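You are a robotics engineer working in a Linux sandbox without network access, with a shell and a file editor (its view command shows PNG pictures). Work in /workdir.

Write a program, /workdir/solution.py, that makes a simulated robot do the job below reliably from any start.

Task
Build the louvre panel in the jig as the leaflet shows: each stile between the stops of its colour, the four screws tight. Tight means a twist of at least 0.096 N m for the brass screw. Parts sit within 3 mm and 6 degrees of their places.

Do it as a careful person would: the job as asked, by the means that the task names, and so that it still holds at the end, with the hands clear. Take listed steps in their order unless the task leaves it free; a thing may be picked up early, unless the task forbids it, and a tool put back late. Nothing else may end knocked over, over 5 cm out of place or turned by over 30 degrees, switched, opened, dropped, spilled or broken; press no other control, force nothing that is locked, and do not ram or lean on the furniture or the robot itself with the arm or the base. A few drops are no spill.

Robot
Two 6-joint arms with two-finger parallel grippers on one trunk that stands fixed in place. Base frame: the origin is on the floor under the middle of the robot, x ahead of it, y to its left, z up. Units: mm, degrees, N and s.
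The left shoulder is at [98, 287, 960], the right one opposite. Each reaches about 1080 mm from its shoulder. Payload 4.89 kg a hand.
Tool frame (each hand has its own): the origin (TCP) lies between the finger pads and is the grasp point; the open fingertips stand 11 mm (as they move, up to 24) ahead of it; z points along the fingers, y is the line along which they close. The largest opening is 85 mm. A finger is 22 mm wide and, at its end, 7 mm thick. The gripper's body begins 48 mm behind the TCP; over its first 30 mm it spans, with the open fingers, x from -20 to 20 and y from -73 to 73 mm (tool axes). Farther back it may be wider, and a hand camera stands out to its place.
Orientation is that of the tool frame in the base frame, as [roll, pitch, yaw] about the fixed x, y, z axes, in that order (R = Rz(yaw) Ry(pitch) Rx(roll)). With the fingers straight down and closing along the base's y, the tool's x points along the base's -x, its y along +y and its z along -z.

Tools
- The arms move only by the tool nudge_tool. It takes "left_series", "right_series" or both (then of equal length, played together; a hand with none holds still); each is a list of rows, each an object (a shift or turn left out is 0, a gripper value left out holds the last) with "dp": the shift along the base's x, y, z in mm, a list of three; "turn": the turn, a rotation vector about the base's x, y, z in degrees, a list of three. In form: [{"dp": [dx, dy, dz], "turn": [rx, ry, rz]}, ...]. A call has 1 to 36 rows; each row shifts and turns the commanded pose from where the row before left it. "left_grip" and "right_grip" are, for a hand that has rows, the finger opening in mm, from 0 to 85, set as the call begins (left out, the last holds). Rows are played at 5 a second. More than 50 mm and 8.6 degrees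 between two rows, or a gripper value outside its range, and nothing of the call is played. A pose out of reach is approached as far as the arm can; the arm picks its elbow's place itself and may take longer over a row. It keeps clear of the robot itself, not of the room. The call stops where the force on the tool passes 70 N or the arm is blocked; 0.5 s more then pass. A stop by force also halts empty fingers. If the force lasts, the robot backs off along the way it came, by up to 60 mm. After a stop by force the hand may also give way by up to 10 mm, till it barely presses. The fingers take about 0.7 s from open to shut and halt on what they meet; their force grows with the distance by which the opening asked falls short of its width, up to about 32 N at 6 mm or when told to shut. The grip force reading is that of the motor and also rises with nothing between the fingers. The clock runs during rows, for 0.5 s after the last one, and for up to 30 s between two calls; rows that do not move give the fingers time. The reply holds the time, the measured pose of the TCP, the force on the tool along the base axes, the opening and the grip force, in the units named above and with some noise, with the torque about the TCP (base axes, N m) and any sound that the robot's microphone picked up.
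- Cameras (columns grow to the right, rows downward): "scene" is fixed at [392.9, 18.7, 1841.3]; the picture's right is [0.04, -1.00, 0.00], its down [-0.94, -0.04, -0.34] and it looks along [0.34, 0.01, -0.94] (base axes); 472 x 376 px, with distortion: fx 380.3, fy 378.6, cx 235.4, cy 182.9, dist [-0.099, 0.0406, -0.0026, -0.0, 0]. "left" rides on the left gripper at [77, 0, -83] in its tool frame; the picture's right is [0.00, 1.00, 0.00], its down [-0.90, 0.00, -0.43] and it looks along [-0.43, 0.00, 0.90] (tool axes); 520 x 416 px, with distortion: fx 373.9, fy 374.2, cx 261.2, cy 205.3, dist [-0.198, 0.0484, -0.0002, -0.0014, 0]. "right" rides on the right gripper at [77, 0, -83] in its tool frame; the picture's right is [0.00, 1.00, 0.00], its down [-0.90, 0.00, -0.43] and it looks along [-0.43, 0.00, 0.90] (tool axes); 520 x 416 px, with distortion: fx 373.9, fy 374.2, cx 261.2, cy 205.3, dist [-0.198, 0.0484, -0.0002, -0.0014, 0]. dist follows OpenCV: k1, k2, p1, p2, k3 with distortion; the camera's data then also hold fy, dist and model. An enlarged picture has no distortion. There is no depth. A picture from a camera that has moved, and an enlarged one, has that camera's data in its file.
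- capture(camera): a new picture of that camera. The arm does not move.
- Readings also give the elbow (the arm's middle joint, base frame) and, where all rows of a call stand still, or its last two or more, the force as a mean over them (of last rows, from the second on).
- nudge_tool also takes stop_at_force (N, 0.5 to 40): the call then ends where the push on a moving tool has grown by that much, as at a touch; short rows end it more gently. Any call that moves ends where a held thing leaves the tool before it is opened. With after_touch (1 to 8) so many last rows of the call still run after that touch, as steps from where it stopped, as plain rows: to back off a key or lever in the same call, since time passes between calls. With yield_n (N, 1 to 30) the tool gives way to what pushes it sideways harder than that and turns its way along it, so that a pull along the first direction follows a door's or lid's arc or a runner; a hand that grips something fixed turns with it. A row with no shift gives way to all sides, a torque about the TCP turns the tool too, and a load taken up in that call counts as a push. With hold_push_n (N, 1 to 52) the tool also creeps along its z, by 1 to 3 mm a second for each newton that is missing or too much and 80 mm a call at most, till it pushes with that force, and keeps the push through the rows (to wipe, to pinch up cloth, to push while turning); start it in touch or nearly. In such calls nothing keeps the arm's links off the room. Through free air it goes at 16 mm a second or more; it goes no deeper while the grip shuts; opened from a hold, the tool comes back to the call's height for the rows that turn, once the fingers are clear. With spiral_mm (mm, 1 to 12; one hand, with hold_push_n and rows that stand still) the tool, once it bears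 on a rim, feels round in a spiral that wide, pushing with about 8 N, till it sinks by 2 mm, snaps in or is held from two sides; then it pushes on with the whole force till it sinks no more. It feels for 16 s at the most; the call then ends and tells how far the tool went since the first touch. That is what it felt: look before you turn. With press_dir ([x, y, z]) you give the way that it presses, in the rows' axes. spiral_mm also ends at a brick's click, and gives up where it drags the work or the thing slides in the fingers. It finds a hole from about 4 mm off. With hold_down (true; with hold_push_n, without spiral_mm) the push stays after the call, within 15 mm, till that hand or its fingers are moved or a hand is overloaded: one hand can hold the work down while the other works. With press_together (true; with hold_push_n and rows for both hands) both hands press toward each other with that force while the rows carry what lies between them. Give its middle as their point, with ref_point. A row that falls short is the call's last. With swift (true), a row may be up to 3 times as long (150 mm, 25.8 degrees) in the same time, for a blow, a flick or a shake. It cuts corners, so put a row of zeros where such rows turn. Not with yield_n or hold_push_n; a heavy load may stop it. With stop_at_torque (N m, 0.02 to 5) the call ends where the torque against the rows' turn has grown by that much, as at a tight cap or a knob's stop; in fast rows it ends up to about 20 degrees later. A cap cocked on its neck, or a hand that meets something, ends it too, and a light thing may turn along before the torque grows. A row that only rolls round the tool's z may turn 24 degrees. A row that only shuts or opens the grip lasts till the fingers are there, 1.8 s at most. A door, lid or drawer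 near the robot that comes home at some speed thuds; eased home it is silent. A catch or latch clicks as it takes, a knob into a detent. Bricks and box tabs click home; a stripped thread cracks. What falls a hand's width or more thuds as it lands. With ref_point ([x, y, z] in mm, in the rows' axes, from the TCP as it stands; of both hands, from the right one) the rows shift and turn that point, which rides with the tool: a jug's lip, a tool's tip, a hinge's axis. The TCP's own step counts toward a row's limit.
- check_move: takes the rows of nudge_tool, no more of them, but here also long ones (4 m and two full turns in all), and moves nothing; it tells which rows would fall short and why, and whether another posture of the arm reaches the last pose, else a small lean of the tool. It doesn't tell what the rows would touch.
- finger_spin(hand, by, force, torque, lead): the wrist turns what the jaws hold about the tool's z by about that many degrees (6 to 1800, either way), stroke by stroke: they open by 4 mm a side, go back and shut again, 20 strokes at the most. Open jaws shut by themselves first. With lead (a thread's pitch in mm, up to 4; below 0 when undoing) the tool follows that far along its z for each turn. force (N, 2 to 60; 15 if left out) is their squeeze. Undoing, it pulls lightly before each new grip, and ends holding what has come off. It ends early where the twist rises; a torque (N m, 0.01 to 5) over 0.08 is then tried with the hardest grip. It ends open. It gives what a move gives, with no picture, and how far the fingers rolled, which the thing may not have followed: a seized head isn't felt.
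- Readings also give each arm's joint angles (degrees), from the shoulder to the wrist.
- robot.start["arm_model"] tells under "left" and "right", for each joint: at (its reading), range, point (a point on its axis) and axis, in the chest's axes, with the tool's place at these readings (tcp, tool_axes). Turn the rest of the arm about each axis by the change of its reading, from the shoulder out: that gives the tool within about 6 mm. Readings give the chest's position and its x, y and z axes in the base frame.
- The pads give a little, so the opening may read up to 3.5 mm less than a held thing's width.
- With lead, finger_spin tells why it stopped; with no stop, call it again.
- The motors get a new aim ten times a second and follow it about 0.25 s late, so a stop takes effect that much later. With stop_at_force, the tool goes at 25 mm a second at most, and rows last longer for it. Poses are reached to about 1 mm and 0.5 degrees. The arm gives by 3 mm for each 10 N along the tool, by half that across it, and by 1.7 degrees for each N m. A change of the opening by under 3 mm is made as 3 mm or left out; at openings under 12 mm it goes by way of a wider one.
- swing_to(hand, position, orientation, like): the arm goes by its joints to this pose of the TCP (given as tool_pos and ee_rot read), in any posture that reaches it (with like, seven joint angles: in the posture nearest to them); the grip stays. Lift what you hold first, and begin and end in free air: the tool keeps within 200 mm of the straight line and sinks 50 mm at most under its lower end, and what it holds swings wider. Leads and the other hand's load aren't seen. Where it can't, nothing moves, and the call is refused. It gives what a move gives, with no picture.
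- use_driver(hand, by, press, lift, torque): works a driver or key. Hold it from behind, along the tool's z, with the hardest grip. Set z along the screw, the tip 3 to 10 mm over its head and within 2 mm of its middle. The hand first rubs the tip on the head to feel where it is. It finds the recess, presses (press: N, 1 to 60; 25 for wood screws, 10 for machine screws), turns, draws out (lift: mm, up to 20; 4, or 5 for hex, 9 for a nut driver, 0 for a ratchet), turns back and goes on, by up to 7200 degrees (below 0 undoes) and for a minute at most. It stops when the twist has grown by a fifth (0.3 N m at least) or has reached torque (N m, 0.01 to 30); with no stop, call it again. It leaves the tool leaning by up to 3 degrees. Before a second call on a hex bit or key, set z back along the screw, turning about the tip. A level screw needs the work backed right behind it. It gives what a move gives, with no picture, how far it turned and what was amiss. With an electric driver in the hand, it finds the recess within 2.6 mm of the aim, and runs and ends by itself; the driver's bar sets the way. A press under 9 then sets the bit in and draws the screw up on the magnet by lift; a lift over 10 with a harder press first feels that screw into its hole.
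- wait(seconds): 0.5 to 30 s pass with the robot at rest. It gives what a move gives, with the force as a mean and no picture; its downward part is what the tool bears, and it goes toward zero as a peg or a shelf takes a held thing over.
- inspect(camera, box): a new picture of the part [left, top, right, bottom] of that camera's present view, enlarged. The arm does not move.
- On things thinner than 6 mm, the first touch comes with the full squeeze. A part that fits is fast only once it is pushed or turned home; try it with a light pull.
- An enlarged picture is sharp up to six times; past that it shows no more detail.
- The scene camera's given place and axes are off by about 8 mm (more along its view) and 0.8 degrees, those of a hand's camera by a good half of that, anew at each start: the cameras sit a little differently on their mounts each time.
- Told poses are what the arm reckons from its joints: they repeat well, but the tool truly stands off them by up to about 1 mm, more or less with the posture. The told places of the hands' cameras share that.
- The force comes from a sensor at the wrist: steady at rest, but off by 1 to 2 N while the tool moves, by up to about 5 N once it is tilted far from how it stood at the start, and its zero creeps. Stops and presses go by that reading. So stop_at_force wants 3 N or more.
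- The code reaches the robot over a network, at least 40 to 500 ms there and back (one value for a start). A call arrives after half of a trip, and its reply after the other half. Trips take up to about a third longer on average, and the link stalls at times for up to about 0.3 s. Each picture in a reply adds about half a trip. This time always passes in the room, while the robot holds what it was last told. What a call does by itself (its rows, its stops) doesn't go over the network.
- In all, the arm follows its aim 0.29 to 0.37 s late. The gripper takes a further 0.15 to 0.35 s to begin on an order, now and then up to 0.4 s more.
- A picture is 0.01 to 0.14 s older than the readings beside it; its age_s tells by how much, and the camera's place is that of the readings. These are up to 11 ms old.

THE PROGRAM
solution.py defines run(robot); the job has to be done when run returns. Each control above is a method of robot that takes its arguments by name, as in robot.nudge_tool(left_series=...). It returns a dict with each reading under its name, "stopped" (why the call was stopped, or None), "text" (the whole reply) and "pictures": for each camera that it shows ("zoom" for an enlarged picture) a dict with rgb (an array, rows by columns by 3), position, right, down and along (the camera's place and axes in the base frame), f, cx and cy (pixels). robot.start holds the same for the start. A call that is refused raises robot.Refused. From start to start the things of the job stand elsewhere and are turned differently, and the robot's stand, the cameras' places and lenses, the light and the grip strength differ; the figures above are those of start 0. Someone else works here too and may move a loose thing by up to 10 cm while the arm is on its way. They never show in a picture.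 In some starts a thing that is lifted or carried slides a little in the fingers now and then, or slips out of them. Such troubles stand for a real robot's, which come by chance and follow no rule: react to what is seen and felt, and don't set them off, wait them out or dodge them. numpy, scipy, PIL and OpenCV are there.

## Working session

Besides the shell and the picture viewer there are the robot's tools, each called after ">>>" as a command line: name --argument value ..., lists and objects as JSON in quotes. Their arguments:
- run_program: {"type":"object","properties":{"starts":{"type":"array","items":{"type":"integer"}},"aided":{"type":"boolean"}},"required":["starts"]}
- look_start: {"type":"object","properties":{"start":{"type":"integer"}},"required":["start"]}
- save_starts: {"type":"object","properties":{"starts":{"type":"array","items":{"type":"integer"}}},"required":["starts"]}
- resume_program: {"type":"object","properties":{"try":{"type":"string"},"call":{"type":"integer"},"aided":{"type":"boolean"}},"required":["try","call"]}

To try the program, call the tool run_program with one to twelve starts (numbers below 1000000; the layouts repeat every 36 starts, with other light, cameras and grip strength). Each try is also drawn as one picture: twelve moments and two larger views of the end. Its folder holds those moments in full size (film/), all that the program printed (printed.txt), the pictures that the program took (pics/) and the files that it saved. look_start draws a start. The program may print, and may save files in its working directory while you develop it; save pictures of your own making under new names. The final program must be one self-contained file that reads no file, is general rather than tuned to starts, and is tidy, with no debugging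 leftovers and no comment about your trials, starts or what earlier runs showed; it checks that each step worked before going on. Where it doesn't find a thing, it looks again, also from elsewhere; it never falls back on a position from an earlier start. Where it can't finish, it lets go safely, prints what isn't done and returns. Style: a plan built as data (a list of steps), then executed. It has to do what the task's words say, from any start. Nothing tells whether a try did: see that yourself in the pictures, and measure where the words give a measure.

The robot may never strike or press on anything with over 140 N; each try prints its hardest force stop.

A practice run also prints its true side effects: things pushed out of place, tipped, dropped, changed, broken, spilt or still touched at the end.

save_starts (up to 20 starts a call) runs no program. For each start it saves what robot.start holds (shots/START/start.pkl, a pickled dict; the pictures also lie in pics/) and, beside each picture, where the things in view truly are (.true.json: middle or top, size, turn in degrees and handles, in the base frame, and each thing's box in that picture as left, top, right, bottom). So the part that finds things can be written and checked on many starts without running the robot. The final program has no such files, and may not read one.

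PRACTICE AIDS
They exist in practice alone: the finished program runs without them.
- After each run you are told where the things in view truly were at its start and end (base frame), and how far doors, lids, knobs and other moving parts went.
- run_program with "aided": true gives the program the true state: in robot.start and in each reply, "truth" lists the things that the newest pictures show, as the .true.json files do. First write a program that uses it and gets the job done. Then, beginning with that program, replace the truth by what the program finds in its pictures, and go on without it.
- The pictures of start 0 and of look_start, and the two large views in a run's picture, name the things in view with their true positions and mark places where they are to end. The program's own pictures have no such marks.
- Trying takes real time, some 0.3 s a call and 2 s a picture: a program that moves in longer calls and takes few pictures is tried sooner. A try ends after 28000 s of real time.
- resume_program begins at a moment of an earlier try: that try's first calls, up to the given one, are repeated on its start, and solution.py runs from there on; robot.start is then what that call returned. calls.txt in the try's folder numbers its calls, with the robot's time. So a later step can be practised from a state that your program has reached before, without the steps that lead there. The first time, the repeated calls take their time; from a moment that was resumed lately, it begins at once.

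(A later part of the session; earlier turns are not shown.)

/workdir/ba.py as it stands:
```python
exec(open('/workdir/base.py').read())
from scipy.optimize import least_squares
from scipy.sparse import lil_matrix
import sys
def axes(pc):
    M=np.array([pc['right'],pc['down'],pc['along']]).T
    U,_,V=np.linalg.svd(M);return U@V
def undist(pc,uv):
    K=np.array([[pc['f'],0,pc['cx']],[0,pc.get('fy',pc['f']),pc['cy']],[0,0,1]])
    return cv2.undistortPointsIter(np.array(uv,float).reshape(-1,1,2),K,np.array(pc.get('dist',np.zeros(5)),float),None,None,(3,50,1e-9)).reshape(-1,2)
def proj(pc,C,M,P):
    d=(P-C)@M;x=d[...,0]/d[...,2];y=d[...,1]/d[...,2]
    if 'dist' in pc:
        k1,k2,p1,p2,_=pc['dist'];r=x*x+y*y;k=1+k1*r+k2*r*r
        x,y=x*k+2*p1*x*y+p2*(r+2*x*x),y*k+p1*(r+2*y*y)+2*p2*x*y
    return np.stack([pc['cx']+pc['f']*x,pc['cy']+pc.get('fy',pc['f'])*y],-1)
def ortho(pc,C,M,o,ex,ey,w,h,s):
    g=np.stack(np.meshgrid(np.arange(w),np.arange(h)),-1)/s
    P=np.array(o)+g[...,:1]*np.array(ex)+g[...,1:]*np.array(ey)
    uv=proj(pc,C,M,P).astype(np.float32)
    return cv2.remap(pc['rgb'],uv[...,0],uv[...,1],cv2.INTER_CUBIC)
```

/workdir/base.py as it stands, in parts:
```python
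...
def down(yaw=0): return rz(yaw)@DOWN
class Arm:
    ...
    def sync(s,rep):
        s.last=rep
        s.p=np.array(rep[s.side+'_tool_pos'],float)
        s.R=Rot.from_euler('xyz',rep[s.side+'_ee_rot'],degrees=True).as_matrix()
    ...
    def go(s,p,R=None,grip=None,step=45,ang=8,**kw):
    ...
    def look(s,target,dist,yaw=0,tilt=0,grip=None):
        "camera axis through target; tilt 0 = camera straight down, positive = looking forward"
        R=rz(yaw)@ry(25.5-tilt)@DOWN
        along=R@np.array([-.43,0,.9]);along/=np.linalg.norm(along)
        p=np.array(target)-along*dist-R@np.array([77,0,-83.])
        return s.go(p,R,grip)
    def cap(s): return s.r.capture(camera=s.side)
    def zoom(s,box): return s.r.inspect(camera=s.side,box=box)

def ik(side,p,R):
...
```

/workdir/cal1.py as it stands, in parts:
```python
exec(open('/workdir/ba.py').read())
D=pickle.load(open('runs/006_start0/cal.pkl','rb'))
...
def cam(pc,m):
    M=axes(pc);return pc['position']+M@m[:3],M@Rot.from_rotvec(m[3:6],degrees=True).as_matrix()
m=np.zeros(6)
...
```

View /workdir/pics/s.png

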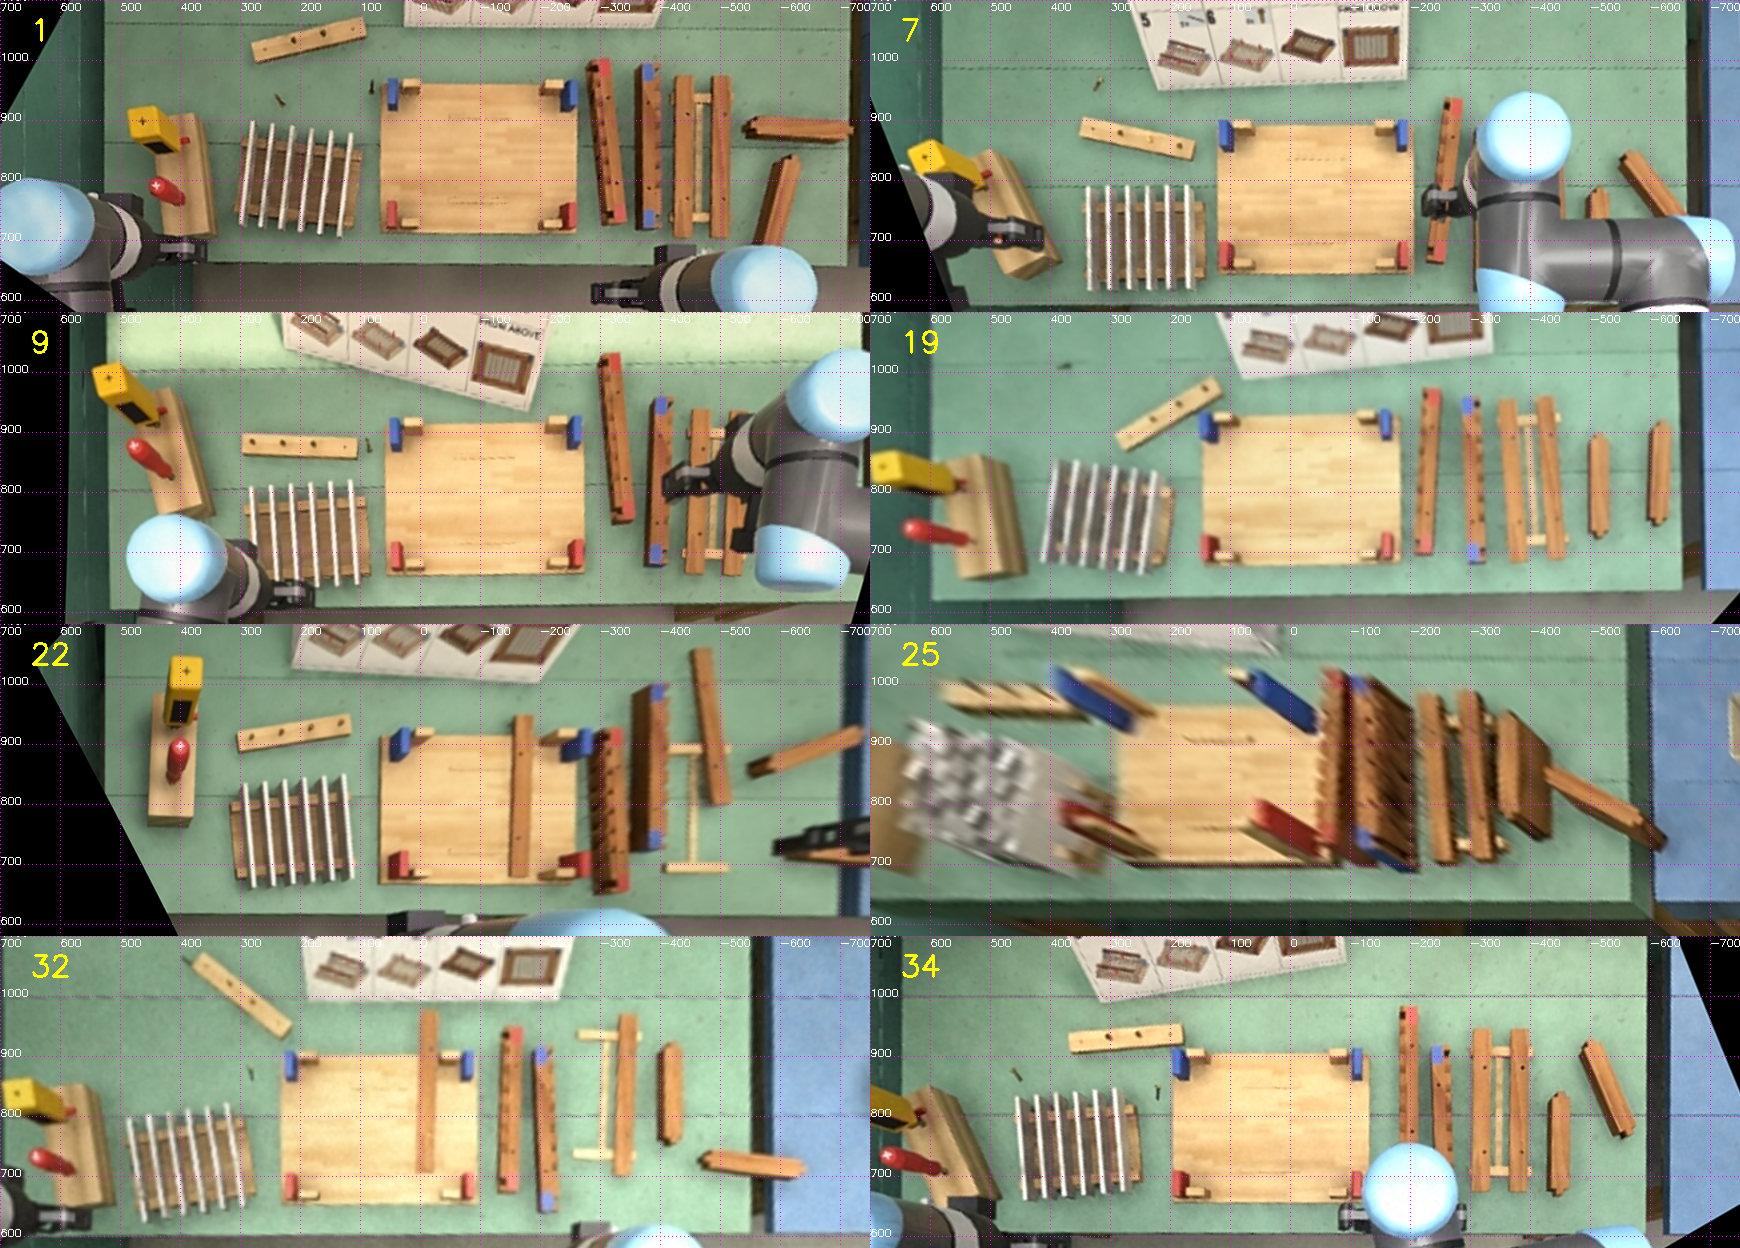

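```bash
cd /workdir
ls; cat base.py | tail -15
```

```text
ba.py
base.py
cal1.py
m0.pkl
pics
runs
sheet.py
shots
solution.py
start0
t1.py
    def zoom(s,box): return s.r.inspect(camera=s.side,box=box)

def ik(side,p,R):
    m=1 if side=='left' else -1
    z=R[:,2];W=np.array(p)-242.1*z-np.array([60,420*m,960.])
    r=np.hypot(W[0],W[1]);phi=np.arctan2(W[1],W[0])+m*np.arcsin(134.1/r)
    u=np.array([np.cos(phi),np.sin(phi),0]);n=np.array([-u[1],u[0],0])
    a=np.cross(z,n);a/=np.linalg.norm(a)
    w=W-100*a;h,v=w@u,w[2];D=np.hypot(h,v)
    c=(D*D-425**2-392**2)/(2*425*392)
    q4=np.arccos(np.clip(c,-1,1));q2=np.arctan2(h,v)-np.arctan2(392*np.sin(q4),425+392*np.cos(q4))
    beta=np.arctan2(-a[2],a@u)
    q6=np.pi/2+m*np.arcsin(z@n)
    q7=-m*np.arctan2(R[:,1]@a,-R[:,0]@a)
    return np.degrees([-m*phi,q2,0,q4,q2+q4-beta,q6,q7]),817-D
```

```bash
cd /workdir; cat > t1.py <<'E'
def run(robot):
    L=Arm(robot,'left');R=Arm(robot,'right')
    out=[]
    L.go([700,200,900],down(90))
    R.look([700,200,1000],430,yaw=60,tilt=75)
    def both(tag):
        robot.wait(seconds=0.5)
        r=R.cap();out.append((tag,'right',L.last,r['pictures']['right']))
    for yaw in (60,-30):
      L.go([700,200,900],down(yaw))
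      for g in (85,40,18,0):
        r=robot.nudge_tool(left_series=[{}]*5,left_grip=g);L.sync(r)
        both((yaw,g))
        r=R.zoom([130,150,390,358]);out.append(((yaw,g),'zoom',L.last,r['pictures']['zoom']))
    R.go([550,-400,1100],down())
    L.go([720,60,900],down(0))
    for g in (85,60,40,30,18,8,0):
        r=robot.nudge_tool(left_series=[{}]*5,left_grip=g);L.sync(r)
        r=L.cap();out.append((g,'left',L.last,r['pictures']['left']))
    # fingertip length by touch on the jig plate
    for g in (0,30,50,85):
        L.go([778,52,800],down(0),grip=g)
        r=L.go([778,52,750],step=2,stop_at_force=4)
        r=robot.wait(seconds=.6);print('touch',g,r['left_finger_gap'],r['left_tool_pos'],r['left_ft_force'])
        L.sync(r)
    print(r['text'])
    # is the jig loose?
    L.go([778,52,850],down(0),grip=0)
    pickle.dump(out,open('cal.pkl','wb'))
    print('\n'*3+' '*3000)
E
cat base.py t1.py > solution.py
```

```text
(no output)
```

>>> run_program --starts '[0]' --aided true

```text
start 0: the program ran to its end; ended at 107 s after 65 calls; force stops 0; side effects: none; picture: runs/007_start0/film.png
truly, at the start (base frame, mm): red-tipped stile middle [796.0, -178.0, 758.0], turned -1.0 degrees; louvre rail middle [849.0, -435.0, 758.0], turned -84.0 degrees; cover bead middle [757.0, -305.0, 754.0], turned 0.0 degrees; blue-tipped stile middle [808.0, -233.0, 758.0], turned -180.0 degrees; louvre rail middle [729.0, -519.0, 758.0], turned 80.0 degrees; cover bead middle [758.0, -367.0, 754.0], turned 0.0 degrees; louvre slat middle [724.0, 445.0, 767.0], turned -90.0 degrees; louvre slat middle [725.0, 413.0, 767.0], turned -90.0 degrees; louvre slat middle [726.0, 381.0, 767.0], turned -90.0 degrees; louvre slat middle [727.0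, 349.0, 767.0], turned -90.0 degrees; louvre slat middle [728.0, 317.0, 767.0], turned -90.0 degrees; louvre slat middle [729.0, 285.0, 767.0], turned -90.0 degrees; brass screw middle [849.0, 411.0, 743.0], turned -167.0 degrees; brass screw middle [909.0, 381.0, 756.0], turned -91.0 degrees; brass screw middle [908.0, 331.0, 756.0], turned -91.0 degrees; brass screw middle [907.0, 281.0, 756.0], turned -91.0 degrees
truly, at the end (base frame, mm): red-tipped stile middle [796.0, -178.0, 758.0], turned -1.0 degrees; louvre rail middle [849.0, -435.0, 758.0], turned -84.0 degrees; cover bead middle [757.0, -305.0, 754.0], turned 0.0 degrees; blue-tipped stile middle [808.0, -233.0, 758.0], turned -180.0 degrees; louvre rail middle [729.0, -519.0, 758.0], turned 80.0 degrees; cover bead middle [758.0, -367.0, 754.0], turned 0.0 degrees; louvre slat middle [724.0, 445.0, 767.0], turned -90.0 degrees; louvre slat middle [725.0, 413.0, 767.0], turned -90.0 degrees; louvre slat middle [728.0, 317.0, 767.0], turned -90.0 degrees; louvre slat middle [729.0, 285.0, 767.0], turned -90.0 degrees; brass screw middle [907.0, 281.0, 756.0], turned -91.0 degrees; leaflet middle [1052.0, 110.0, 873.0], turned -93.0 degrees; slat comb middle [726.0, 365.0, 751.0], turned -88.0 degrees; screw block middle [908.0, 356.0, 747.0], turned -91.0 degrees; bead rest middle [758.0, -338.0, 745.0], turned -90.0 degrees
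```

```bash
cd /workdir; grep -v '^ *$' runs/007_start0/printed.txt | cut -c1-170 | grep -v "^right_\|chest\|elbow" | head -34; python3 - <<'E'
exec(open('/workdir/ba.py').read())
from PIL import Image
D=pickle.load(open('runs/007_start0/cal.pkl','rb'));m,H=pickle.load(open('m0.pkl','rb'))
def cam(pc,m):
    M=axes(pc);return pc['position']+M@m[:3],M@Rot.from_rotvec(m[3:6],degrees=True).as_matrix()
S=2.;ims=[]
for tag,k,l,pc in D:
    if k=='left':continue
    if tag[0]==-30 and tag[1] not in(18,):continue
    if k=='right' and tag[1]!=18: continue
    p=np.array(l['left_tool_pos']);R=Rot.from_euler('xyz',l['left_ee_rot'],degrees=True).as_matrix()
    C,M=cam(pc,m);a=R[:,1] if tag[0]==60 else R[:,0]
    S=2 if k=='zoom' else 1.1
    w,h=420,430;x0=-w/2/S;z0=35-h/S
    im=np.ascontiguousarray(ortho(pc,C,M,p+x0*a+z0*R[:,2],a,R[:,2],w,h,S));im=(255*(im/255.)**.6).astype(np.uint8)
    st=20 if k=='zoom' else 40
    for x in range(-200,201,st):
        u=int((x-x0)*S)
        if 0<=u<w: im[::5,u]=(255,255,0);cv2.putText(im,str(x),(u-8,h-3),0,.3,(255,0,255),1)
    for z in range(-400,31,st):
        v=int((z-z0)*S)
        if 0<=v<h: im[v,::5]=(255,255,0);cv2.putText(im,str(z),(0,v),0,.35,(255,0,255),1)
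    ims.append(im)
ims.append(ims[0]*0)
Image.fromarray(np.vstack([np.hstack(ims[:4]),np.hstack(ims[4:8])])).save('pics/s.png')
E
```

```text
left go [700 200 900] -> [699.8, 200.2, 900.1] [179.8, 0.1, -90.2] [0.0, -0.2, 0.2] 85.2 None []
right go [ 548.9  -61.8 1115.7] -> [549.0, -61.8, 1116.5] [-179.8, 49.4, -120.1] [-2.1, 0.9, -3.4] 85.2 None []
left go [700 200 900] -> [699.7, 200.2, 899.9] [-179.8, -0.4, -119.7] [0.0, 0.0, -0.2] 85.2 None []
left go [700 200 900] -> [700.2, 200.0, 899.9] [-179.7, 0.3, 149.8] [-0.1, -0.2, 0.0] 0.0 None []
right go [ 550 -400 1100] -> [550.1, -399.1, 1099.8] [179.5, 0.1, -179.8] [0.9, 1.3, -0.4] 85.2 None []
left go [720  60 900] -> [720.4, 60.0, 900.4] [179.6, -0.2, 179.8] [0.0, -0.1, -0.6] 0.0 None []
left go [778  52 800] -> [778.1, 52.1, 799.7] [-179.9, -0.2, -179.7] [-0.2, -0.8, -0.6] 0.0 None []
left go [778  52 750] -> [778.3, 52.1, 775.8] [-179.9, 0.0, -179.7] [0.4, -0.4, 1.0] 0.0 stopped in row 15 (left hand): the force on the tool changed by as much as was as
touch 0 0.0 [778.3, 52.2, 775.9] [0.2, -0.5, 0.2]
left go [778  52 800] -> [777.3, 52.0, 799.6] [179.8, 0.0, 179.9] [-0.2, -0.6, -0.2] 29.9 None []
left go [778  52 750] -> [777.5, 52.3, 775.4] [179.9, 0.0, 179.9] [-0.2, 0.0, 1.0] 29.9 stopped in row 15 (left hand): the force on the tool changed by as much as was ask
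touch 30 29.9 [777.5, 52.2, 775.4] [0.3, -0.3, 0.0]
left go [778  52 800] -> [778.5, 52.1, 800.1] [179.8, 0.0, 179.9] [0.2, -0.2, -0.5] 50.0 None []
left go [778  52 750] -> [778.4, 52.3, 772.8] [179.9, 0.0, 179.9] [0.3, 0.0, 0.7] 50.0 stopped in row 17 (left hand): the force on the tool changed by as much as was aske
touch 50 50.0 [778.4, 52.3, 772.9] [0.4, -0.1, -0.1]
left go [778  52 800] -> [777.4, 51.3, 800.0] [-179.7, 0.0, 179.9] [0.2, 0.0, -0.3] 84.8 None []
left go [778  52 750] -> [777.8, 51.3, 763.0] [-179.8, 0.0, 179.9] [0.2, -0.3, 0.7] 85.2 stopped in row 22 (left hand): the force on the tool changed by as much as was as
touch 85 85.2 [777.8, 51.3, 763.1] [0.0, -0.3, 0.5]
clock: 104.4
left_tool_pos: [777.8, 51.3, 763.1]
left_ee_rot: [-179.7, 0.0, 179.9]
left_ft_force: [0.0, -0.3, 0.5]
left_mean force: [0.09, -0.31, 0.51]
left_torque: [0.08, 0.02, 0.02]
left_finger_gap: 85.2
left_gripper_force: 0.8
left_joint angles: [17.5, 56.2, 0.0, 63.0, 119.3, 89.7, 17.5]
left go [778  52 850] -> [777.7, 52.6, 849.4] [-179.9, -0.1, -179.7] [-0.1, -0.2, -0.3] 0.0 None []
```

View /workdir/pics/s.png

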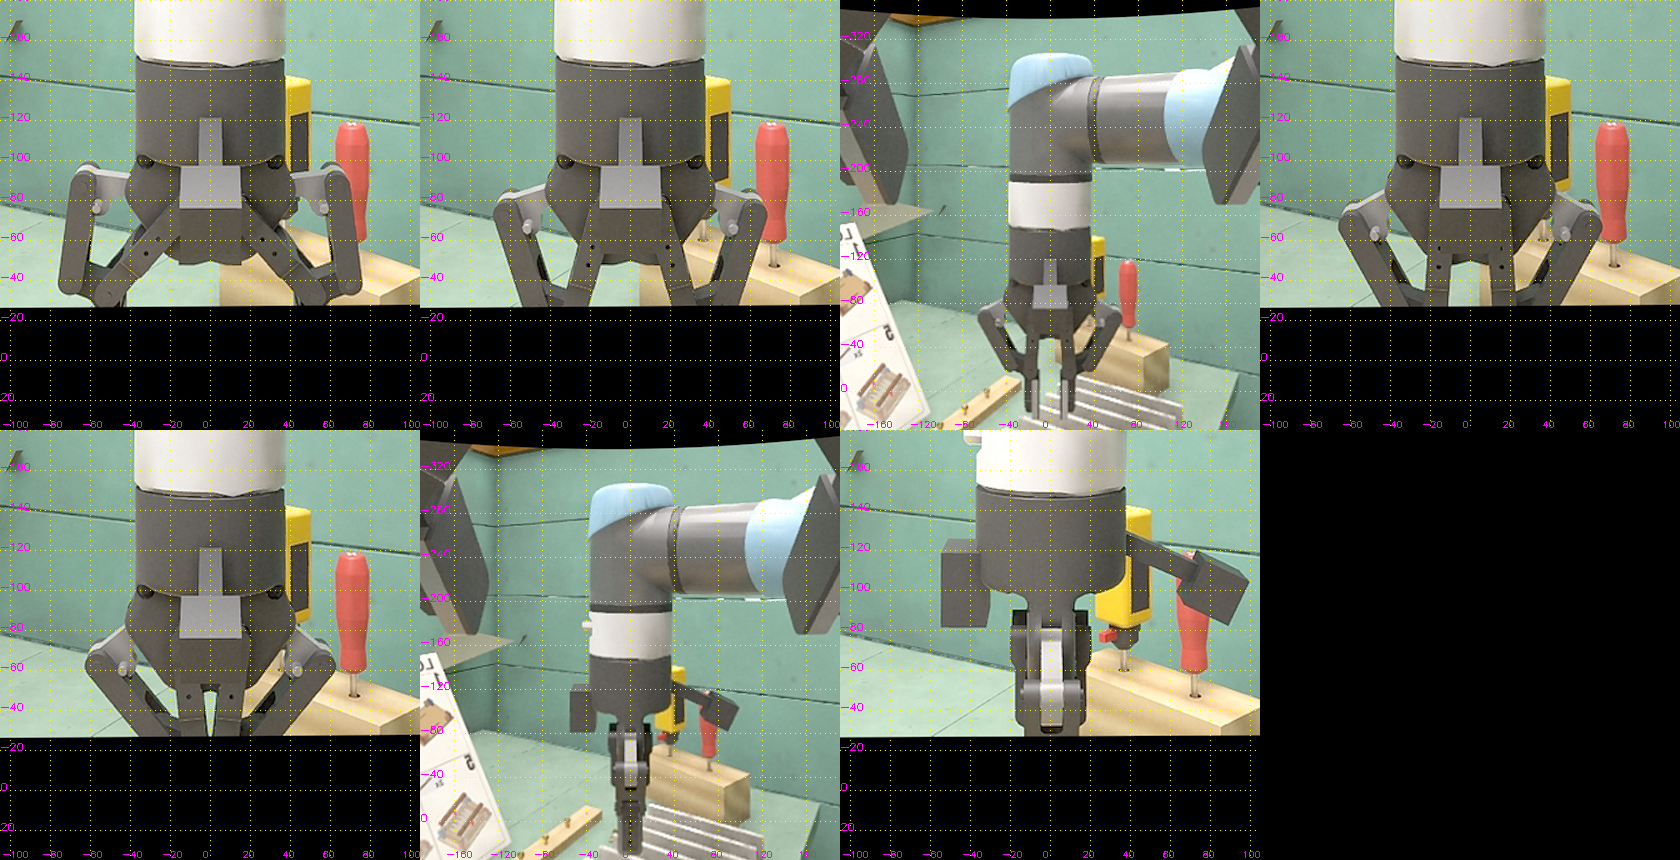

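```bash
cd /workdir
python3 - <<'E'
exec(open('/workdir/ba.py').read())
def rel(l,side,pc):
    R=Rot.from_euler('xyz',l[side+'_ee_rot'],degrees=True).as_matrix();p=np.array(l[side+'_tool_pos'])
    M=R.T@axes(pc);return np.r_[R.T@(pc['position']-p),np.degrees(np.arctan2(-M[0,2],M[2,2])),np.degrees(M[1,2]),np.degrees(M[0,0])]
for side in('left','right'):
    a=np.array([rel(d:=pickle.load(open(f'shots/{s}/start.pkl','rb')),side,d['pictures'][side]) for s in range(36)]);print(side,a.mean(0).round(2),a.std(0).round(2))
D=pickle.load(open('runs/006_start0/cal.pkl','rb'))
a=np.array([rel(l,s,pc) for s,l,pc in D if 'dist' in pc]);print(a.round(2))
from PIL import Image
D=pickle.load(open('runs/007_start0/cal.pkl','rb'))
ims=[]
for tag,k,l,pc in D:
    if k=='left' and tag in(85,40,30,8):
        im=np.ascontiguousarray((255*(pc['rgb']/255.)**.6).astype(np.uint8)[200:]);ims.append(cv2.resize(im,None,fx=1.5,fy=1.5,interpolation=cv2.INTER_CUBIC))
Image.fromarray(np.vstack([np.hstack(ims[:2]),np.hstack(ims[2:])])).save('pics/s.png')
E
```

```text
left [ 7.612e+01 -4.000e-02 -8.162e+01  2.549e+01 -1.000e-02 -1.000e-02] [0.49 0.17 0.91 0.05 0.04 0.05]
right [ 76.85  -0.17 -81.94  25.48   0.    -0.  ] [0.6  0.17 0.72 0.05 0.04 0.05]
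[[ 7.706e+01 -9.400e-01 -8.170e+01  2.552e+01  1.700e-01 -2.000e-02]
 [ 7.673e+01  4.800e-01 -8.270e+01  2.544e+01 -3.000e-02 -1.200e-01]
 [ 7.712e+01  1.300e-01 -8.223e+01  2.554e+01 -3.000e-02 -7.000e-02]
 [ 7.675e+01 -4.000e-02 -8.203e+01  2.553e+01  0.000e+00 -1.100e-01]
 [ 7.714e+01 -2.700e-01 -8.221e+01  2.539e+01  1.400e-01  9.000e-02]
 [ 7.681e+01 -4.200e-01 -8.230e+01  2.542e+01 -1.000e-02  7.000e-02]
 [ 7.717e+01 -1.700e-01 -8.196e+01  2.543e+01 -2.000e-02  4.000e-02]
 [ 7.687e+01 -2.800e-01 -8.194e+01  2.544e+01  0.000e+00 -3.000e-02]
 [ 7.689e+01 -1.300e-01 -8.193e+01  2.532e+01 -3.000e-02 -1.200e-01]
 [ 7.692e+01  1.600e-01 -8.192e+01  2.544e+01 -2.000e-02 -3.000e-02]
 [ 7.682e+01  2.100e-01 -8.224e+01  2.552e+01 -3.000e-02 -6.000e-02]
 [ 7.673e+01  3.800e-01 -8.208e+01  2.541e+01  4.000e-02  7.000e-02]
 [ 7.674e+01  2.000e-02 -8.193e+01  2.552e+01  1.000e-02 -1.000e-01]]
```

View /workdir/pics/s.png

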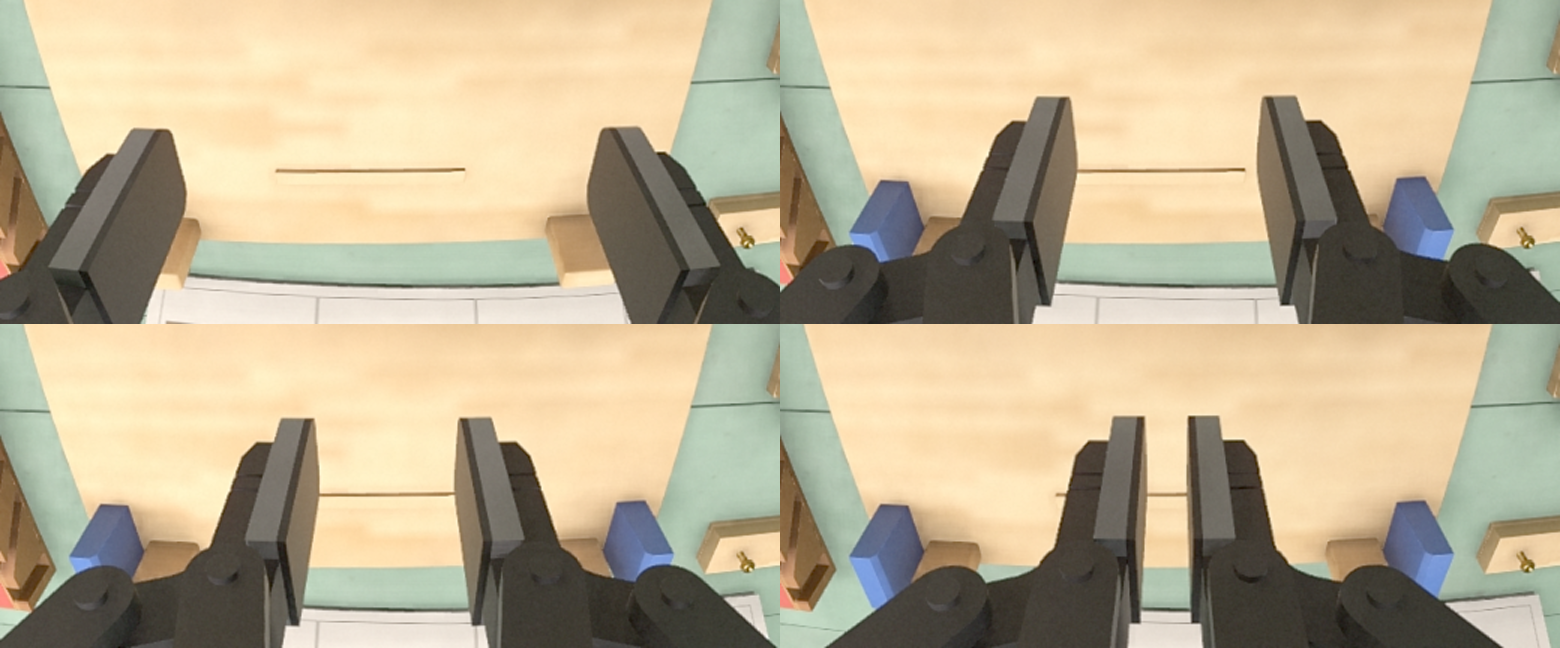

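```bash
cd /workdir; cat > t1.py <<'E'
def run(robot):
    R=Arm(robot,'right')
    p=R.p.copy();M=R.R.copy()
    rng=np.random.default_rng(0)
    def show(tag,r):
        q=np.array(r['right_tool_pos']);N=Rot.from_euler('xyz',r['right_ee_rot'],degrees=True).as_matrix()
        print(tag,(q-p).round(1),Rot.from_matrix(N@M.T).as_rotvec(degrees=True).round(2),r['right_ft_force'],r['clock'])
    for k,(d,t,n) in enumerate([([30,0,-30],[0,0,8],5),([0,20,0],[0,0,-8],5),([.3,0,0],[0,0,0],1),([.3,0,0],[0,0,0],1),([0,.3,0],[0,0,0],1),([0,-.3,0],[0,0,0],1),([1,0,0],[0,0,0],1),([-1,0,0],[0,0,0],1),([0,0,-2],[0,0,0],1),([0,0,0],[0,0,.3],1),([0,0,0],[0,0,-.3],1),([-20,-20,0],[0,0,0],3),([20,20,0],[0,0,0],3),([0,0,-10],[0,0,0],3)]):
        r=robot.nudge_tool(right_series=[{'dp':d,'turn':t}]*n)
        p=p+np.array(d)*n;M=Rot.from_rotvec(np.array(t)*n,degrees=True).as_matrix()@M
        show((d,t),r);r=robot.wait(seconds=.5);show('   w',r)
        if k in(0,1,11,13):
            c=R.cap();pc=c['pictures']['right'];N=Rot.from_euler('xyz',r['right_ee_rot'],degrees=True).as_matrix()
            print('   cam',(N.T@(pc['position']-r['right_tool_pos'])).round(2),list(c.keys()))
            r=robot.wait(seconds=2);show('   w2',r)
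    print(' '*3000)
E
cat base.py t1.py > solution.py
```

```text
(no output)
```

>>> run_program --starts '[1]' --aided true

```text
start 1: the program ran to its end; ended at 48 s after 36 calls; force stops 0; side effects: none; picture: runs/008_start1/film.png
truly, at the start (base frame, mm): red-tipped stile middle [853.0, -311.0, 758.0], turned 7.0 degrees; louvre rail middle [878.0, -628.0, 758.0], turned -3.0 degrees; cover bead middle [833.0, -442.0, 754.0], turned 0.0 degrees; blue-tipped stile middle [846.0, -381.0, 758.0], turned 1.0 degrees; louvre rail middle [751.0, -597.0, 758.0], turned -104.0 degrees; cover bead middle [833.0, -504.0, 754.0], turned 0.0 degrees; louvre slat middle [795.0, 281.0, 767.0], turned 0.0 degrees; louvre slat middle [792.0, 249.0, 767.0], turned 0.0 degrees; louvre slat middle [788.0, 217.0, 767.0], turned 0.0 degrees; louvre slat middle [784.0, 185.0, 767.0], turned 0.0 degrees; louvre slat middle [781.0, 153.0, 767.0], turned 0.0 degrees; louvre slat middle [777.0, 122.0, 767.0], turned 0.0 degrees; brass screw middle [925.0, 234.0, 743.0], turned 37.0 degrees; brass screw middle [1017.0, 208.0, 756.0], turned -76.0 degrees; brass screw middle [1029.0, 160.0, 756.0], turned -76.0 degrees; cross screwdriver middle [744.0, 377.0, 841.0], turned 7.0 degrees
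truly, at the end (base frame, mm): red-tipped stile middle [853.0, -311.0, 758.0], turned 7.0 degrees; louvre rail middle [878.0, -628.0, 758.0], turned -3.0 degrees; cover bead middle [833.0, -442.0, 754.0], turned 0.0 degrees; blue-tipped stile middle [846.0, -381.0, 758.0], turned 1.0 degrees; louvre rail middle [751.0, -597.0, 758.0], turned -104.0 degrees; cover bead middle [833.0, -504.0, 754.0], turned 0.0 degrees; louvre slat middle [795.0, 281.0, 767.0], turned 0.0 degrees; louvre slat middle [792.0, 249.0, 767.0], turned 0.0 degrees; louvre slat middle [788.0, 217.0, 767.0], turned 0.0 degrees; louvre slat middle [784.0, 185.0, 767.0], turned 0.0 degrees; louvre slat middle [781.0, 153.0, 767.0], turned 0.0 degrees; louvre slat middle [777.0, 122.0, 767.0], turned 0.0 degrees; brass screw middle [925.0, 234.0, 743.0], turned 37.0 degrees; brass screw middle [1017.0, 208.0, 756.0], turned -76.0 degrees; brass screw middle [1029.0, 160.0, 756.0], turned -76.0 degrees; cross screwdriver middle [744.0, 377.0, 841.0], turned 7.0 degrees
```

```bash
cd /workdir; grep -v '^ *$' runs/008_start1/printed.txt | cut -c1-130
```

```text
([30, 0, -30], [0, 0, 8]) [ 0.3 -0.1 -0.5] [0.08 0.06 0.  ] [-0.3, 0.1, 0.4] 2.0
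   w [ 0.3 -0.1 -0.3] [-0.08 -0.06  0.  ] [-0.3, 0.1, 0.1] 3.2
   cam [ 77.03   0.   -82.1 ] ['stopped', 'text', 'taken', 'truth', 'pictures']
   w2 [ 0.3 -0.2 -0.3] [-0.08 -0.06  0.  ] [-0.4, 0.1, -0.1] 6.3
([0, 20, 0], [0, 0, -8]) [-0.3  0.1  0.2] [ 0.1 -0.3 -0.1] [0.1, 0.0, 0.0] 8.2
   w [-0.4  0.   0.1] [ 0.1 -0.3  0. ] [0.1, 0.2, 0.0] 9.5
   cam [ 7.667e+01 -6.000e-02 -8.220e+01] ['stopped', 'text', 'taken', 'truth', 'pictures']
   w2 [-0.4  0.   0. ] [ 0.1 -0.3  0. ] [0.0, 0.2, 0.1] 12.5
([0.3, 0, 0], [0, 0, 0]) [-0.7  0.   0.1] [ 0.1 -0.3  0. ] [0.1, -0.1, 0.1] 13.7
   w [-0.7  0.   0.1] [ 0.1 -0.3  0. ] [-0.3, 0.5, 0.1] 14.9
([0.3, 0, 0], [0, 0, 0]) [0.  0.4 0.2] [ 0.1 -0.3  0. ] [-0.2, -0.1, -0.1] 16.0
   w [-0.1  0.4  0.3] [ 0.1 -0.3  0. ] [-0.2, 0.0, -0.1] 17.2
([0, 0.3, 0], [0, 0, 0]) [-0.1  0.1  0.2] [ 0.1 -0.3  0. ] [-0.1, 0.1, -0.2] 18.3
   w [-0.1  0.1  0.3] [ 0.1 -0.3  0. ] [-0.4, 0.2, -0.1] 19.6
([0, -0.3, 0], [0, 0, 0]) [-0.1  0.4  0.3] [ 0.1 -0.3  0. ] [-0.3, 0.1, 0.0] 20.6
   w [-0.1  0.4  0.3] [ 0.1 -0.3  0. ] [-0.3, 0.1, 0.0] 21.9
([1, 0, 0], [0, 0, 0]) [0.1 0.3 0.2] [ 0.1 -0.2  0. ] [-0.2, 0.0, 0.3] 23.0
   w [0.  0.4 0.4] [ 0.1 -0.3  0. ] [-0.1, -0.2, 0.0] 24.2
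([-1, 0, 0], [0, 0, 0]) [-0.2  0.3  0.4] [ 0.1 -0.3  0. ] [0.0, -0.1, 0.1] 25.3
   w [-0.3  0.3  0.3] [ 0.1 -0.3  0. ] [-0.4, 0.0, 0.1] 26.5
([0, 0, -2], [0, 0, 0]) [-0.5  0.4  0.4] [ 0.1 -0.3  0. ] [-0.2, 0.2, 0.2] 27.6
   w [-0.5  0.3  0.4] [ 0.1 -0.3  0. ] [-0.1, 0.2, 0.1] 28.9
([0, 0, 0], [0, 0, 0.3]) [-0.5  0.3  0.4] [ 0.1 -0.3 -0.3] [-0.2, 0.3, 0.2] 30.0
   w [-0.5  0.3  0.4] [ 0.1 -0.3 -0.3] [-0.2, 0.2, 0.2] 31.2
([0, 0, 0], [0, 0, -0.3]) [-0.5  0.4  0.4] [ 0.1 -0.3  0. ] [-0.2, 0.2, 0.1] 32.3
   w [-0.5  0.4  0.4] [ 0.1 -0.3  0. ] [-0.3, 0.4, -0.2] 33.6
([-20, -20, 0], [0, 0, 0]) [0.1 0.  0.1] [ 0.2 -0.4  0. ] [-0.2, 0.4, 0.0] 35.1
   w [ 0.3  0.1 -0.1] [ 0.1 -0.3  0. ] [-0.1, 0.6, -0.2] 36.3
   cam [ 76.97  -0.16 -82.1 ] ['stopped', 'text', 'taken', 'truth', 'pictures']
   w2 [0.3 0.1 0. ] [ 0.1 -0.3  0. ] [-0.1, 0.6, 0.0] 39.4
([20, 20, 0], [0, 0, 0]) [-0.2  0.2  0.1] [ 0.  -0.1  0. ] [-0.2, 0.2, 0.6] 40.9
   w [-0.2  0.1  0.2] [ 0.1 -0.2  0. ] [-0.2, 0.0, 0.4] 42.1
([0, 0, -10], [0, 0, 0]) [-0.1  0.2 -0.1] [ 0.  -0.1  0. ] [0.1, 0.6, 0.4] 43.6
   w [-0.1  0.2 -0.2] [ 0.  -0.1  0. ] [0.3, 0.4, 0.3] 44.9
   cam [ 76.86  -0.2  -81.73] ['stopped', 'text', 'taken', 'truth', 'pictures']
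   w2 [-0.2  0.2 -0.2] [ 0.  -0.1  0. ] [-0.1, 0.3, 0.4] 48.0
```

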